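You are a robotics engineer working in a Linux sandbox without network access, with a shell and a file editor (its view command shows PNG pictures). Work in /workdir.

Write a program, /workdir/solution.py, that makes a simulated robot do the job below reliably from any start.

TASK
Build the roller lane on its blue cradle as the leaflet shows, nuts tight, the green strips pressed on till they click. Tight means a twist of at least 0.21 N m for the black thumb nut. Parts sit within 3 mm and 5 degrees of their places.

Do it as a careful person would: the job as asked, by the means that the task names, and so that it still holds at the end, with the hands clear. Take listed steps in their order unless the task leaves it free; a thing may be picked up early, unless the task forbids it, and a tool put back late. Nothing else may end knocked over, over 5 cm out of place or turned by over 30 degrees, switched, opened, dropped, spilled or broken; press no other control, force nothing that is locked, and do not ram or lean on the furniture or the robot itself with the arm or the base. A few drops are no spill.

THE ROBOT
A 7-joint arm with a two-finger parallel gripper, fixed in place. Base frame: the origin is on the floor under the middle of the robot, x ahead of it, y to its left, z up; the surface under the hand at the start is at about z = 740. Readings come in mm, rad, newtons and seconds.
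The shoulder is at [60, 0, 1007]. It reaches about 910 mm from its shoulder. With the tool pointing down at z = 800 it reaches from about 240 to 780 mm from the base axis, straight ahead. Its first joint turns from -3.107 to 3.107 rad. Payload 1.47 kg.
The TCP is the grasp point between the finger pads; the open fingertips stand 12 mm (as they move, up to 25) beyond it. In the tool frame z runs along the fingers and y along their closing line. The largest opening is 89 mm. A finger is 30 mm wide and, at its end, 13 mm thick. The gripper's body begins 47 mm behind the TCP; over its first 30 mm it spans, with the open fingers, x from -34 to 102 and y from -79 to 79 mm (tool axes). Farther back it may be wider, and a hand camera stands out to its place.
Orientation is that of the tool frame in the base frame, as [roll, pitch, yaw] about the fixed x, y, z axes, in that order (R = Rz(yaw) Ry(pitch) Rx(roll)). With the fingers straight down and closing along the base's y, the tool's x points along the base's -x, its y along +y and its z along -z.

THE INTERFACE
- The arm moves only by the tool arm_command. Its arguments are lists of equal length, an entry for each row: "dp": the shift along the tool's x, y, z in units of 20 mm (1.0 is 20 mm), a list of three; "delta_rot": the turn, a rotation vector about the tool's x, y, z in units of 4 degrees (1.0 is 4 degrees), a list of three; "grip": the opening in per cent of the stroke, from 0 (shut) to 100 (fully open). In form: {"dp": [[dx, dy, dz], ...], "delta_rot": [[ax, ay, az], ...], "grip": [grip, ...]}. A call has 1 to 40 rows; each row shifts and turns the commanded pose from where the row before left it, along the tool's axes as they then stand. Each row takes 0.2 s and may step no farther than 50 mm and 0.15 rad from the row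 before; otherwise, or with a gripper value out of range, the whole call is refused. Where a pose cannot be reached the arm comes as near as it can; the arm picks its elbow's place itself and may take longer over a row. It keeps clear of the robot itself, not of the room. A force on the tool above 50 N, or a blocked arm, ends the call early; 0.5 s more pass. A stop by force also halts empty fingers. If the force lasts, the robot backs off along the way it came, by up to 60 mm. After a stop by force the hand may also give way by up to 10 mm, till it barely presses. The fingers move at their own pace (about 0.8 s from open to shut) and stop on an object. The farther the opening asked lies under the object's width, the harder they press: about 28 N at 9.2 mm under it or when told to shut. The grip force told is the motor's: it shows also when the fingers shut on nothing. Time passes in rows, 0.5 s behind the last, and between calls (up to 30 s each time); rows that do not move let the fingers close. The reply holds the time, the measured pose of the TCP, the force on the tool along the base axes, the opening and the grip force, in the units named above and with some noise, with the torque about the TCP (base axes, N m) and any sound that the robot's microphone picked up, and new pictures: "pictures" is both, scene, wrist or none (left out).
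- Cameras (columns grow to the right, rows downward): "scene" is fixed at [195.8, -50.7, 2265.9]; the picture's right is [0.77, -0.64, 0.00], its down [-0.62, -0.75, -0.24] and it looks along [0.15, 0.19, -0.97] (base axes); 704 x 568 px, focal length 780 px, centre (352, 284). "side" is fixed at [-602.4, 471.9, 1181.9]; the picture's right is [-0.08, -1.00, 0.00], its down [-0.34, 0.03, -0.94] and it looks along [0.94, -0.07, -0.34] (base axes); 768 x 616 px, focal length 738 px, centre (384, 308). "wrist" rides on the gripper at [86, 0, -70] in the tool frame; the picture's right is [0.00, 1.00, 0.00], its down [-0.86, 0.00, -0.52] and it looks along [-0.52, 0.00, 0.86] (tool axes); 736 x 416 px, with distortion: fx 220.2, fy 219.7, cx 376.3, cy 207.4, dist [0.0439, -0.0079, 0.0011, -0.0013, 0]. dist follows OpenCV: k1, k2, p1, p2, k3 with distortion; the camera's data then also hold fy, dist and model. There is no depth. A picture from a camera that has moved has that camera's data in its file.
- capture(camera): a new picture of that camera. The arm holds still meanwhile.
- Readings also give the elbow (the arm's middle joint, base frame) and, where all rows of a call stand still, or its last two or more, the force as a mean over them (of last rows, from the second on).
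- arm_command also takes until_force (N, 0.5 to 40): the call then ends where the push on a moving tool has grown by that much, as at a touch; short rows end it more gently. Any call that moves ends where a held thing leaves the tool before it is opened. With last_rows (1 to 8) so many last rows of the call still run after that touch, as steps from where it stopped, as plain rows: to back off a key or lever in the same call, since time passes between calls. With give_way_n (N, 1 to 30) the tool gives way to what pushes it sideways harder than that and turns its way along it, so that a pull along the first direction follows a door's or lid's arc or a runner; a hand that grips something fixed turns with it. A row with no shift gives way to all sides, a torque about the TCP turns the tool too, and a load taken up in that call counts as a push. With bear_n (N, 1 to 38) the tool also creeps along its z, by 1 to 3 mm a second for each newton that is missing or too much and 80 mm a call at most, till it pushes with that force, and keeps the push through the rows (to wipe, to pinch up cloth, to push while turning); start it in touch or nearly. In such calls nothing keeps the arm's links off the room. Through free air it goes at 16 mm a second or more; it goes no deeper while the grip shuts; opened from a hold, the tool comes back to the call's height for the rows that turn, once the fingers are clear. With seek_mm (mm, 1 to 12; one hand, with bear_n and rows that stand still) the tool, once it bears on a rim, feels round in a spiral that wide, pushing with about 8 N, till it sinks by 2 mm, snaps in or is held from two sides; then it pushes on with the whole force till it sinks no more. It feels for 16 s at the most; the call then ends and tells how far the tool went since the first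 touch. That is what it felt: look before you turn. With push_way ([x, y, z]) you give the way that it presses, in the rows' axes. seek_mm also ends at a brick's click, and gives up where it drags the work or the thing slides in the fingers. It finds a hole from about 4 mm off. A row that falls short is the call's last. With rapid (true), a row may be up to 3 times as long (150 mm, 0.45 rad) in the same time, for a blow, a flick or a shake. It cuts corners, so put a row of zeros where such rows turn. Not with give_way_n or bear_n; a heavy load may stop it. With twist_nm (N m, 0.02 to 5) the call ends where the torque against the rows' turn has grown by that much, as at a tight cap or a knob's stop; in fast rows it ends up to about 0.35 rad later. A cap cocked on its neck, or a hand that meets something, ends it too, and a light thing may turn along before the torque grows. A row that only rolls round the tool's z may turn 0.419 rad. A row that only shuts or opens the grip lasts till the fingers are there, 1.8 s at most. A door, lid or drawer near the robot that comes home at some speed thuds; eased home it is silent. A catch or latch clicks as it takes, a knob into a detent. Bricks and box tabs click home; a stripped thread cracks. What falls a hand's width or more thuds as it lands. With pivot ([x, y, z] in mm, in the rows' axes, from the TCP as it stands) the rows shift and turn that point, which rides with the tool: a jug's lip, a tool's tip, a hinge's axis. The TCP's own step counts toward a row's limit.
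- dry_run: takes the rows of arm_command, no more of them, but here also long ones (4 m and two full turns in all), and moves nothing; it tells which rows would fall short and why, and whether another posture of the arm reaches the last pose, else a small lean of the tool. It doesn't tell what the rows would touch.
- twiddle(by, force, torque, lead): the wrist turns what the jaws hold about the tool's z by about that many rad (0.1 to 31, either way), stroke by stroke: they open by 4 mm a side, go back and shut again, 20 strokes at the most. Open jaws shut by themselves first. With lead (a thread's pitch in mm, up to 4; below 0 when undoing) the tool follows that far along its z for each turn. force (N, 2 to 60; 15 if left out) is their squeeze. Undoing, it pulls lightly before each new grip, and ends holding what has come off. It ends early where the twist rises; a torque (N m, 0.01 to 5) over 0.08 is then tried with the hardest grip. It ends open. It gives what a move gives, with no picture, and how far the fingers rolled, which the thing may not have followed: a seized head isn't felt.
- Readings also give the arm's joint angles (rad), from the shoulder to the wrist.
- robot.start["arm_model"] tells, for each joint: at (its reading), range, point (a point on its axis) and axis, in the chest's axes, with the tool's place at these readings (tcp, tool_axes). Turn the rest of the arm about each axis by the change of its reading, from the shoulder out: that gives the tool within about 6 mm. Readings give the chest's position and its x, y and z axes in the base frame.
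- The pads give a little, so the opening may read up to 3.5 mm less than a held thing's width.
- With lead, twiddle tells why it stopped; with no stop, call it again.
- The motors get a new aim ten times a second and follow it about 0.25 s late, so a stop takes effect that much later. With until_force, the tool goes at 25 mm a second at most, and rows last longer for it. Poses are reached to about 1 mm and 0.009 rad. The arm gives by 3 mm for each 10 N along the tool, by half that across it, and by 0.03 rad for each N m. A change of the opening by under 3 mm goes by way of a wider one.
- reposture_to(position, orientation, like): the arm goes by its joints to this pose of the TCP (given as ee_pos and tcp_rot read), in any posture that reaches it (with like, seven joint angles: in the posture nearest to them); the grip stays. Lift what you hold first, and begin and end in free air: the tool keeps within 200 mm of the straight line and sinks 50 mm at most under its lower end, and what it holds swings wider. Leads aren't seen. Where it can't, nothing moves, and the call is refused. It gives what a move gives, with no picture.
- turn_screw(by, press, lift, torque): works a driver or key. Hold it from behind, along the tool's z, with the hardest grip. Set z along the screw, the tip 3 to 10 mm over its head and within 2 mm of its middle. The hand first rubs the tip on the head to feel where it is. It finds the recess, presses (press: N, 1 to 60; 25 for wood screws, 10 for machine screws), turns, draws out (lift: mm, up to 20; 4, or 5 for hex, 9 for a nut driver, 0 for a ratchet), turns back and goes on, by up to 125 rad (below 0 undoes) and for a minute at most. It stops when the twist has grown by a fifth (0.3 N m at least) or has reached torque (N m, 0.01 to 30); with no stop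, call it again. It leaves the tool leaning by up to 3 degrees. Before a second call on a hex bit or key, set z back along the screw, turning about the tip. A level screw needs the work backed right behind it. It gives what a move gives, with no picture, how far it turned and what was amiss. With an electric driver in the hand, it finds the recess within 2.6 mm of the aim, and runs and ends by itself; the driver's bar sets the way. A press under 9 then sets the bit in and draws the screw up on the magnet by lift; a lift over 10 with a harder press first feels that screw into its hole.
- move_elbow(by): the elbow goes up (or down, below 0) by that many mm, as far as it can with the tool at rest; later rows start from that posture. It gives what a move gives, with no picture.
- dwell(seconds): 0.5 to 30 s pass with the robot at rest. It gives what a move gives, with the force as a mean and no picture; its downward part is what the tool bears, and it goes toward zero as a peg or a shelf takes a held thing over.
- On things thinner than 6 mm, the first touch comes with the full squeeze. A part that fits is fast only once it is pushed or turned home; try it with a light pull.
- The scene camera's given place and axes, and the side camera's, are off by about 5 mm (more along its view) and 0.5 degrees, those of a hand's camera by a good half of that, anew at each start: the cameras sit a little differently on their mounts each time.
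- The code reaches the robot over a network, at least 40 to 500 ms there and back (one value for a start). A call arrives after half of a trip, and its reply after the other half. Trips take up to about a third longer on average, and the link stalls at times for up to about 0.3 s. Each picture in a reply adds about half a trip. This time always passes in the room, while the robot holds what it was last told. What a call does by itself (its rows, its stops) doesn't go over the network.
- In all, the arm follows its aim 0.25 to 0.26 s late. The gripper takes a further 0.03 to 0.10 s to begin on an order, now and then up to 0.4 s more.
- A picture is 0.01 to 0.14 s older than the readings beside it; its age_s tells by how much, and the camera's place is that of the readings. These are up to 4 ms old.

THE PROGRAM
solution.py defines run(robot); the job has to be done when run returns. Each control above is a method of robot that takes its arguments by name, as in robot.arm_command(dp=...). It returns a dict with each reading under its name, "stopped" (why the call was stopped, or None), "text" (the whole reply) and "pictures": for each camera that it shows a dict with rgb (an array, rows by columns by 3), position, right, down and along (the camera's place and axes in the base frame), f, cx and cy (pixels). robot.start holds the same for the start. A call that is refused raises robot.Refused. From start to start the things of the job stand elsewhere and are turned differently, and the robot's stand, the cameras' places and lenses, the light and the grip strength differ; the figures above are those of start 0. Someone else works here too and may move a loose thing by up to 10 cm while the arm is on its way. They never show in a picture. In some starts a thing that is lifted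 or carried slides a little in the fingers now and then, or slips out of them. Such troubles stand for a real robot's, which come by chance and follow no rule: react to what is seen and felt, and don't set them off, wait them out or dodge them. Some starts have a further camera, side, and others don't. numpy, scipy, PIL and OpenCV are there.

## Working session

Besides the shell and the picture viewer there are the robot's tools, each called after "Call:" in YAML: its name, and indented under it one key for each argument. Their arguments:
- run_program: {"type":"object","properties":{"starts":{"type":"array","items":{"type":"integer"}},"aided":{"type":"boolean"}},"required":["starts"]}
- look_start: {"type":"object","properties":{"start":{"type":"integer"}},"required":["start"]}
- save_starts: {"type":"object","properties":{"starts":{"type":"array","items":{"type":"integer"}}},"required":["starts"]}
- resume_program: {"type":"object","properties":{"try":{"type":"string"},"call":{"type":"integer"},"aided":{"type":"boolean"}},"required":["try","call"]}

Start 0 reads:
t: 0.0
ee_pos: [390.2, 139.9, 1055.7]
tcp_rot: [3.141, 0.0, 3.141]
contact_force: [1.0, -0.3, -0.3]
torque: [0.02, -0.03, 0.0]
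width: 89.1
gripper_force: 0.1
joint angles: [1.288, -0.564, -0.679, 2.173, -0.346, 1.435, -2.403]
elbow: [57.3, -125.1, 1278.0]
chest position: [0.1, 0.1, 1006.9]
chest axes: [[1.0, -0.0002, 0.0], [0.0002, 1.0, 0.0], [0.0, 0.0, 1.0]]
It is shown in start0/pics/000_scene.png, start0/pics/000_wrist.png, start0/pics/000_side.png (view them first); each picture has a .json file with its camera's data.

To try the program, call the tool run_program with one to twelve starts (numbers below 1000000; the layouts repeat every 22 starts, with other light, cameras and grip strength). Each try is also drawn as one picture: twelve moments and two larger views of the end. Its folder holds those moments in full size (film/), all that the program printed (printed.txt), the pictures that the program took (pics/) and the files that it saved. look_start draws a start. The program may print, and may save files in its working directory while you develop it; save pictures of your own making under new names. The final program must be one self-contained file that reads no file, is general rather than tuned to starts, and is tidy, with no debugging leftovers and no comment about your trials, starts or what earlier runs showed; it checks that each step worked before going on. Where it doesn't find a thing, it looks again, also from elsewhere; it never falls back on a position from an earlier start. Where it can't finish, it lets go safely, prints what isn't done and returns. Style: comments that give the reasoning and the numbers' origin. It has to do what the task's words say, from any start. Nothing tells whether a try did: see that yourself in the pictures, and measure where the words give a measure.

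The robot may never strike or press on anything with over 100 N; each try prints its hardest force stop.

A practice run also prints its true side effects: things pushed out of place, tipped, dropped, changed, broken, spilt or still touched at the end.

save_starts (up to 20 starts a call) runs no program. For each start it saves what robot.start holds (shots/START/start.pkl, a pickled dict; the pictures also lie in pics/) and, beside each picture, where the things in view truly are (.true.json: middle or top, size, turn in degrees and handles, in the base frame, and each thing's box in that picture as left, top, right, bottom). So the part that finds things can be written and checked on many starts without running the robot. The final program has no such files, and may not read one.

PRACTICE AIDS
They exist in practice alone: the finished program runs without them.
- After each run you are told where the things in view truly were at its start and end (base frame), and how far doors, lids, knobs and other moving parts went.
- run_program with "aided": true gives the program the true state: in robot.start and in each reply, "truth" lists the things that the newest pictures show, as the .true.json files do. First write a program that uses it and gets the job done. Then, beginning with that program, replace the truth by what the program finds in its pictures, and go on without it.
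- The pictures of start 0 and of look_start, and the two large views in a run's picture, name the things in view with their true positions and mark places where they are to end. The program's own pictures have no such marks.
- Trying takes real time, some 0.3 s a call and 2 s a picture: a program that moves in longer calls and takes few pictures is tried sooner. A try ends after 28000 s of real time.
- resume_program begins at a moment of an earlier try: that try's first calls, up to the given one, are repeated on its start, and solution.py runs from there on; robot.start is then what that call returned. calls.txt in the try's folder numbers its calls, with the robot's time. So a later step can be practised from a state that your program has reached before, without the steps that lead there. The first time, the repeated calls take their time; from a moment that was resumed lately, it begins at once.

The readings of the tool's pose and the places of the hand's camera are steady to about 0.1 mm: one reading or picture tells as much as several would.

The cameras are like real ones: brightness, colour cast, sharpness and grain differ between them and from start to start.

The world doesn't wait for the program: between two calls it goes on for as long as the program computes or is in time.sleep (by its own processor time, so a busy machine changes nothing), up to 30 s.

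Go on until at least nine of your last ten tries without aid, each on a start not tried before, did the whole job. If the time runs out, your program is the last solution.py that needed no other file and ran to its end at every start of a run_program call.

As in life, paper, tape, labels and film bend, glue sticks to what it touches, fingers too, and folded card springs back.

```bash
cd /workdir && ls -laR . | head -50 && cat start0/pics/*.json && nproc && free -g && python3 -V
```

```text
.:
total 16
drwxr-xr-x  4 agent agent 4096 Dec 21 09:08 .
drwxr-xr-x 22 root  root  4096 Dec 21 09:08 ..
drwxr-xr-x  2 agent agent 4096 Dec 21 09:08 pics
drwxr-xr-x  3 agent agent 4096 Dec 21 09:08 start0

./pics:
total 8
drwxr-xr-x 2 agent agent 4096 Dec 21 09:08 .
drwxr-xr-x 4 agent agent 4096 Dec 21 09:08 ..

./start0:
total 12
drwxr-xr-x 3 agent agent 4096 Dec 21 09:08 .
drwxr-xr-x 4 agent agent 4096 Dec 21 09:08 ..
drwxr-xr-x 2 agent agent 4096 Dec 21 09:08 pics

./start0/pics:
total 1572
drwxr-xr-x 2 agent agent   4096 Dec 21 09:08 .
drwxr-xr-x 3 agent agent   4096 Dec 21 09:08 ..
-rw-r--r-- 1 agent agent    196 Jan  1  1970 000_scene.json
-rw-r--r-- 1 agent agent 505727 Jan  1  1970 000_scene.png
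-rw-r--r-- 1 agent agent    197 Jan  1  1970 000_side.json
-rw-r--r-- 1 agent agent 637192 Jan  1  1970 000_side.png
-rw-r--r-- 1 agent agent    274 Jan  1  1970 000_wrist.json
-rw-r--r-- 1 agent agent 438955 Jan  1  1970 000_wrist.png
{"position": [195.8, -50.7, 2265.9], "right": [0.7687, -0.6396, 0.0], "down": [-0.6206, -0.7459, -0.2419], "along": [0.1547, 0.1859, -0.9703], "f": 780.3, "cx": 352.0, "cy": 284.0, "age_s": 0.044}{"position": [-602.4, 471.9, 1181.9], "right": [-0.0763, -0.9971, 0.0], "down": [-0.3409, 0.0261, -0.9397], "along": [0.937, -0.0717, -0.3419], "f": 738.5, "cx": 384.0, "cy": 308.0, "age_s": 0.054}{"position": [303.6, 140.6, 1126.0], "right": [0.0009, 1.0, -0.0008], "down": [0.8558, -0.0003, 0.5174], "along": [0.5174, -0.0012, -0.8558], "f": 220.2, "cx": 376.3, "cy": 207.4, "fy": 219.7, "dist": [0.0439, -0.0079, 0.0011, -0.0013, 0], "model": "radial", "age_s": 0.037}2
               total        used        free      shared  buff/cache   available
Mem:               3           0           3           0           0           3
Swap:              0           0           0
Python 3.13.15
```

View /workdir/start0/pics/000_scene.png

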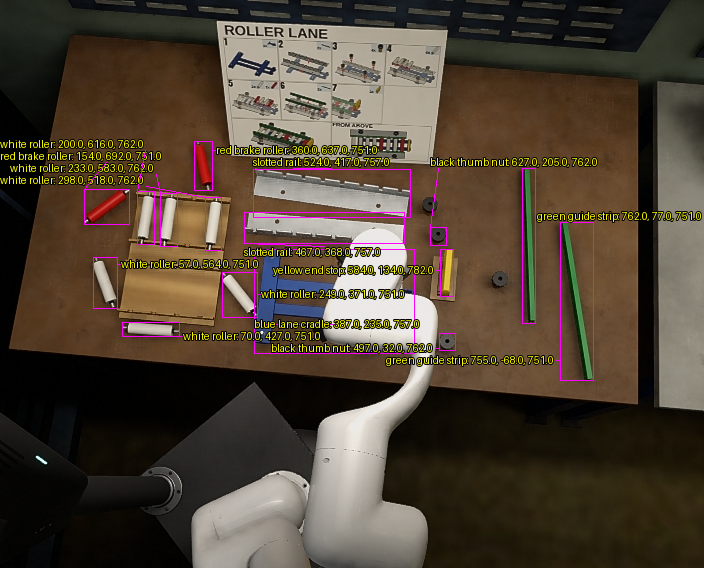

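View /workdir/start0/pics/000_wrist.png

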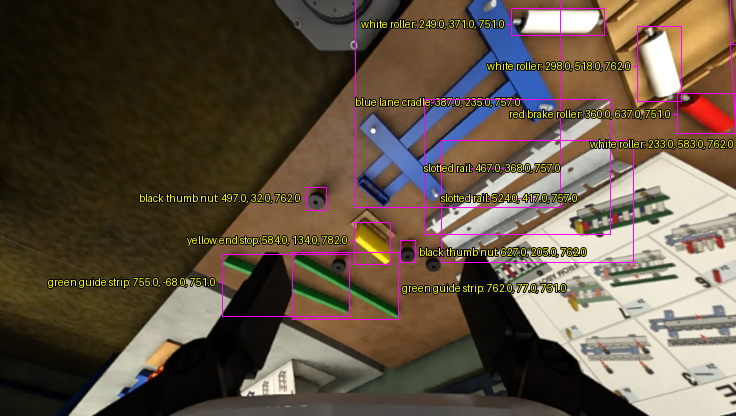

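View /workdir/start0/pics/000_side.png

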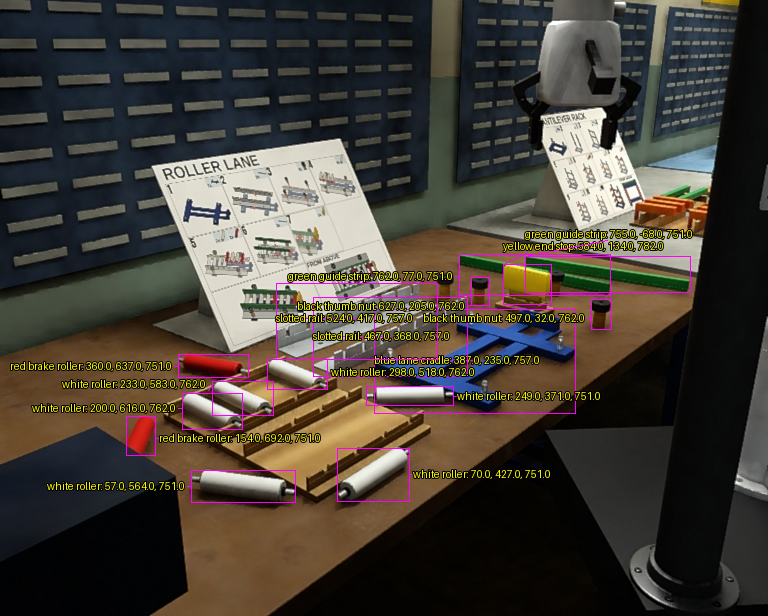

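Call:
save_starts:
  starts: [0,1,2,3,4,5,6,7,8,9,10,11]

```text
shots/0: start.pkl, pics/000_scene.true.json, pics/000_wrist.true.json, pics/000_side.true.json
shots/1: start.pkl, pics/000_scene.true.json, pics/000_wrist.true.json, pics/000_side.true.json
shots/2: start.pkl, pics/000_scene.true.json, pics/000_wrist.true.json, pics/000_side.true.json
shots/3: start.pkl, pics/000_scene.true.json, pics/000_wrist.true.json, pics/000_side.true.json
shots/4: start.pkl, pics/000_scene.true.json, pics/000_wrist.true.json, pics/000_side.true.json
shots/5: start.pkl, pics/000_scene.true.json, pics/000_wrist.true.json, pics/000_side.true.json
shots/6: start.pkl, pics/000_scene.true.json, pics/000_wrist.true.json, pics/000_side.true.json
shots/7: start.pkl, pics/000_scene.true.json, pics/000_wrist.true.json, pics/000_side.true.json
shots/8: start.pkl, pics/000_scene.true.json, pics/000_wrist.true.json, pics/000_side.true.json
shots/9: start.pkl, pics/000_scene.true.json, pics/000_wrist.true.json, pics/000_side.true.json
shots/10: start.pkl, pics/000_scene.true.json, pics/000_wrist.true.json, pics/000_side.true.json
shots/11: start.pkl, pics/000_scene.true.json, pics/000_wrist.true.json, pics/000_side.true.json
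```

Call:
save_starts:
  starts: [12,13,14,15,16,17,18,19,20,21,22,23]

```text
shots/12: start.pkl, pics/000_scene.true.json, pics/000_wrist.true.json, pics/000_side.true.json
shots/13: start.pkl, pics/000_scene.true.json, pics/000_wrist.true.json, pics/000_side.true.json
shots/14: start.pkl, pics/000_scene.true.json, pics/000_wrist.true.json, pics/000_side.true.json
shots/15: start.pkl, pics/000_scene.true.json, pics/000_wrist.true.json, pics/000_side.true.json
shots/16: start.pkl, pics/000_scene.true.json, pics/000_wrist.true.json, pics/000_side.true.json
shots/17: start.pkl, pics/000_scene.true.json, pics/000_wrist.true.json, pics/000_side.true.json
shots/18: start.pkl, pics/000_scene.true.json, pics/000_wrist.true.json, pics/000_side.true.json
shots/19: start.pkl, pics/000_scene.true.json, pics/000_wrist.true.json, pics/000_side.true.json
shots/20: start.pkl, pics/000_scene.true.json, pics/000_wrist.true.json, pics/000_side.true.json
shots/21: start.pkl, pics/000_scene.true.json, pics/000_wrist.true.json, pics/000_side.true.json
shots/22: start.pkl, pics/000_scene.true.json, pics/000_wrist.true.json, pics/000_side.true.json
shots/23: start.pkl, pics/000_scene.true.json, pics/000_wrist.true.json, pics/000_side.true.json
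```

```bash
cd /workdir && ls shots/*/pics | head -80; cat shots/0/pics/000_scene.true.json; python3 -c "
import pickle
s=pickle.load(open('shots/0/start.pkl','rb'))
for k,v in s.items():
    if k=='pictures':
        for c,p in v.items(): print(c,{a:(b if a!='rgb' else b.shape) for a,b in p.items()})
    else: print(k,v)
"; pip list 2>/dev/null
```

```text
shots/0/pics:
000_scene.json
000_scene.png
000_scene.true.json
000_side.json
000_side.png
000_side.true.json
000_wrist.json
000_wrist.png
000_wrist.true.json

shots/1/pics:
000_scene.json
000_scene.png
000_scene.true.json
000_side.json
000_side.png
000_side.true.json
000_wrist.json
000_wrist.png
000_wrist.true.json

shots/10/pics:
000_scene.json
000_scene.png
000_scene.true.json
000_side.json
000_side.png
000_side.true.json
000_wrist.json
000_wrist.png
000_wrist.true.json

shots/11/pics:
000_scene.json
000_scene.png
000_scene.true.json
000_side.json
000_side.png
000_side.true.json
000_wrist.json
000_wrist.png
000_wrist.true.json

shots/12/pics:
000_scene.json
000_scene.png
000_scene.true.json
000_side.json
000_side.png
000_side.true.json
000_wrist.json
000_wrist.png
000_wrist.true.json

shots/13/pics:
000_scene.json
000_scene.png
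000_scene.true.json
000_side.json
000_side.png
000_side.true.json
000_wrist.json
000_wrist.png
000_wrist.true.json

shots/14/pics:
000_scene.json
000_scene.png
000_scene.true.json
000_side.json
000_side.png
000_side.true.json
000_wrist.json
000_wrist.png
000_wrist.true.json

shots/15/pics:
000_scene.json
000_scene.png
{"time_s": 0.0, "things": [{"name": "blue lane cradle", "centre": [387.0, 235.0, 757.0], "size": [306.0, 192.0, 35.0], "yaw": -45.0, "tilt": 0, "foot_top_z": [740.0, 775.0], "box": [254, 249, 414, 353]}, {"name": "slotted rail", "centre": [467.0, 368.0, 757.0], "size": [320.0, 46.0, 34.0], "yaw": -45.0, "tilt": 0, "foot_top_z": [740.0, 774.0], "box": [244, 212, 404, 243]}, {"name": "slotted rail", "centre": [524.0, 417.0, 757.0], "size": [320.0, 46.0, 34.0], "yaw": 131.0, "tilt": 0, "foot_top_z": [740.0, 774.0], "box": [253, 169, 410, 217]}, {"name": "white roller", "centre": [57.0, 564.0, 751.0], "size": [112.0, 22.0, 22.0], "yaw": 73.0, "tilt": 8, "foot_top_z": [739.0, 763.0], "box": [93, 257, 117, 308]}, {"name": "white roller", "centre": [70.0, 427.0, 751.0], "size": [112.0, 22.0, 22.0], "yaw": 136.0, "tilt": 8, "foot_top_z": [739.0, 763.0], "box": [122, 322, 179, 336]}, {"name": "white roller", "centre": [298.0, 518.0, 762.0], "size": [112.0, 22.0, 22.0], "yaw": 45.0, "tilt": 0, "foot_top_z": [751.0, 773.0], "box": [205, 197, 221, 250]}, {"name": "white roller", "centre": [233.0, 583.0, 762.0], "size": [112.0, 22.0, 22.0], "yaw": 45.0, "tilt": 0, "foot_top_z": [751.0, 773.0], "box": [160, 193, 177, 246]}, {"name": "red brake roller", "centre": [154.0, 692.0, 751.0], "size": [112.0, 22.0, 22.0], "yaw": 0.0, "tilt": 8, "foot_top_z": [739.0, 763.0], "box": [84, 189, 129, 224]}, {"name": "white roller", "centre": [249.0, 371.0, 751.0], "size": [112.0, 22.0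, 22.0], "yaw": -91.0, "tilt": 58, "foot_top_z": [736.0, 766.0], "box": [222, 272, 257, 317]}, {"name": "white roller", "centre": [200.0, 616.0, 762.0], "size": [112.0, 22.0, 22.0], "yaw": 45.0, "tilt": 0, "foot_top_z": [751.0, 773.0], "box": [137, 191, 154, 244]}, {"name": "red brake roller", "centre": [360.0, 637.0, 751.0], "size": [112.0, 22.0, 22.0], "yaw": 65.0, "tilt": 8, "foot_top_z": [739.0, 763.0], "box": [194, 141, 212, 190]}, {"name": "yellow end stop", "centre": [584.0, 134.0, 782.0], "size": [14.0, 84.0, 66.0], "yaw": -46.0, "tilt": 0, "foot_top_z": [749.0, 815.0], "box": [440, 249, 453, 296]}, {"name": "green guide strip", "centre": [755.0, -68.0, 751.0], "size": [320.0, 10.0, 22.0], "yaw": -125.0, "tilt": 0, "foot_top_z": [740.0, 762.0], "box": [560, 222, 593, 380]}, {"name": "green guide strip", "centre": [762.0, 77.0, 751.0], "size": [320.0, 10.0, 22.0], "yaw": 49.0, "tilt": 0, "foot_top_z": [740.0, 762.0], "box": [522, 168, 535, 323]}, {"name": "black thumb nut", "centre": [627.0, 205.0, 762.0], "size": [30.0, 30.0, 44.0], "yaw": 126.0, "tilt": 0, "foot_top_z": [740.0, 784.0], "box": [430, 227, 446, 245]}, {"name": "black thumb nut", "centre": [497.0, 32.0, 762.0], "size": [30.0, 30.0, 44.0], "yaw": 39.0, "tilt": 0, "foot_top_z": [740.0, 784.0], "box": [439, 333, 455, 350]}]}stopped None
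text t: 0.0
ee_pos: [390.2, 139.9, 1055.7]
tcp_rot: [3.141, 0.0, 3.141]
contact_force: [1.0, -0.3, -0.3]
torque: [0.02, -0.03, 0.0]
width: 89.1
gripper_force: 0.1
joint angles: [1.288, -0.564, -0.679, 2.173, -0.346, 1.435, -2.403]
elbow: [57.3, -125.1, 1278.0]
chest position: [0.1, 0.1, 1006.9]
chest axes: [[1.0, -0.0002, 0.0], [0.0002, 1.0, 0.0], [0.0, 0.0, 1.0]]
t 0.0
ee_pos [390.2, 139.9, 1055.7]
tcp_rot [3.141, 0.0, 3.141]
contact_force [1.0, -0.3, -0.3]
torque [0.02, -0.03, 0.0]
width 89.1
gripper_force 0.1
joint angles [1.288, -0.564, -0.679, 2.173, -0.346, 1.435, -2.403]
elbow [57.3, -125.1, 1278.0]
chest position [0.1, 0.1, 1006.9]
chest axes [[1.0, -0.0002, 0.0], [0.0002, 1.0, 0.0], [0.0, 0.0, 1.0]]
scene {'position': array([ 195.8,  -50.7, 2265.9]), 'right': array([ 0.7687, -0.6396,  0.    ]), 'down': array([-0.6206, -0.7459, -0.2419]), 'along': array([ 0.1547,  0.1859, -0.9703]), 'f': 780.3, 'cx': 352.0, 'cy': 284.0, 'age_s': 0.044, 'rgb': (568, 704, 3)}
wrist {'position': array([ 303.6,  140.6, 1126. ]), 'right': array([ 9.e-04,  1.e+00, -8.e-04]), 'down': array([ 8.558e-01, -3.000e-04,  5.174e-01]), 'along': array([ 0.5174, -0.0012, -0.8558]), 'f': 220.2, 'cx': 376.3, 'cy': 207.4, 'fy': 219.7, 'dist': array([ 0.0439, -0.0079,  0.0011, -0.0013,  0.    ]), 'model': 'radial', 'age_s': 0.037, 'rgb': (416, 736, 3)}
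side {'position': array([-602.4,  471.9, 1181.9]), 'right': array([-0.0763, -0.9971,  0.    ]), 'down': array([-0.3409,  0.0261, -0.9397]), 'along': array([ 0.937 , -0.0717, -0.3419]), 'f': 738.5, 'cx': 384.0, 'cy': 308.0, 'age_s': 0.054, 'rgb': (616, 768, 3)}
arm_model {'at': [1.2877, -0.56426, -0.67963, 2.17206, -0.3461, 1.43518, -2.40419], 'range': [[-3.05433, 3.05433], [-2.02458, 2.05949], [-3.05433, 3.05433], [-0.05236, 3.15905], [-3.05433, 3.05433], [-1.65806, 3.10669], [-3.05433, 3.05433]], 'point': [[60.0, 0.0, 0.0], [60.0, 0.0, 0.0], [16.2, -150.4, 247.6], [57.5, -126.5, 269.4], [333.8, 88.8, 295.4], [333.8, 88.8, 295.4], [390.0, 139.8, 198.4]], 'axis': [[0.0, 0.0, 1.0], [-0.9602, 0.2794, 0.0], [-0.1494, -0.5134, 0.845], [-0.5984, 0.7273, 0.3361], [0.7336, 0.6661, -0.1351], [-0.6722, 0.7403, -0.0001], [0.0001, 0.0, -1.0]], 'slides': [False, False, False, False, False, False, False], 'tcp': [390.1, 139.8, 48.6], 'tool_axes': [[-1.0, 0.0002, -0.0001], [0.0002, 1.0, 0.0], [0.0001, 0.0, -1.0]]}
```

```bash
cd /workdir && mkdir -p tmp && cat > tools_m.py <<'E'
import cv2, numpy as np
def montage(paths, cols, out, scale=1.0, labels=None):
    ims=[cv2.imread(p) if isinstance(p,str) else p for p in paths]
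    h=max(i.shape[0] for i in ims); w=max(i.shape[1] for i in ims)
    rows=(len(ims)+cols-1)//cols
    M=np.zeros((rows*h,cols*w,3),np.uint8)
    for k,i in enumerate(ims):
        i=i.copy()
        if labels: cv2.putText(i,str(labels[k]),(5,22),0,0.7,(0,255,255),2)
        M[k//cols*h:k//cols*h+i.shape[0],k%cols*w:k%cols*w+i.shape[1]]=i
    if scale!=1: M=cv2.resize(M,None,fx=scale,fy=scale,interpolation=cv2.INTER_AREA if scale<1 else cv2.INTER_CUBIC)
    cv2.imwrite(out,M)
E
python3 -c "
from tools_m import *
for b in range(4):
    ids=list(range(b*6,b*6+6))
    montage([f'shots/{i}/pics/000_scene.png' for i in ids],3,f'tmp/m{b}.png',1,ids)
"; python3 -c "import cv2,scipy,numpy;print(cv2.__version__,scipy.__version__,numpy.__version__)"; python3 -c "import matplotlib" ; python3 -c "import mujoco"
```

```text
4.12.0 1.16.1 2.3.5Traceback (most recent call last):
  File "<string>", line 1, in <module>
    import matplotlib
ModuleNotFoundError: No module named 'matplotlib'
```

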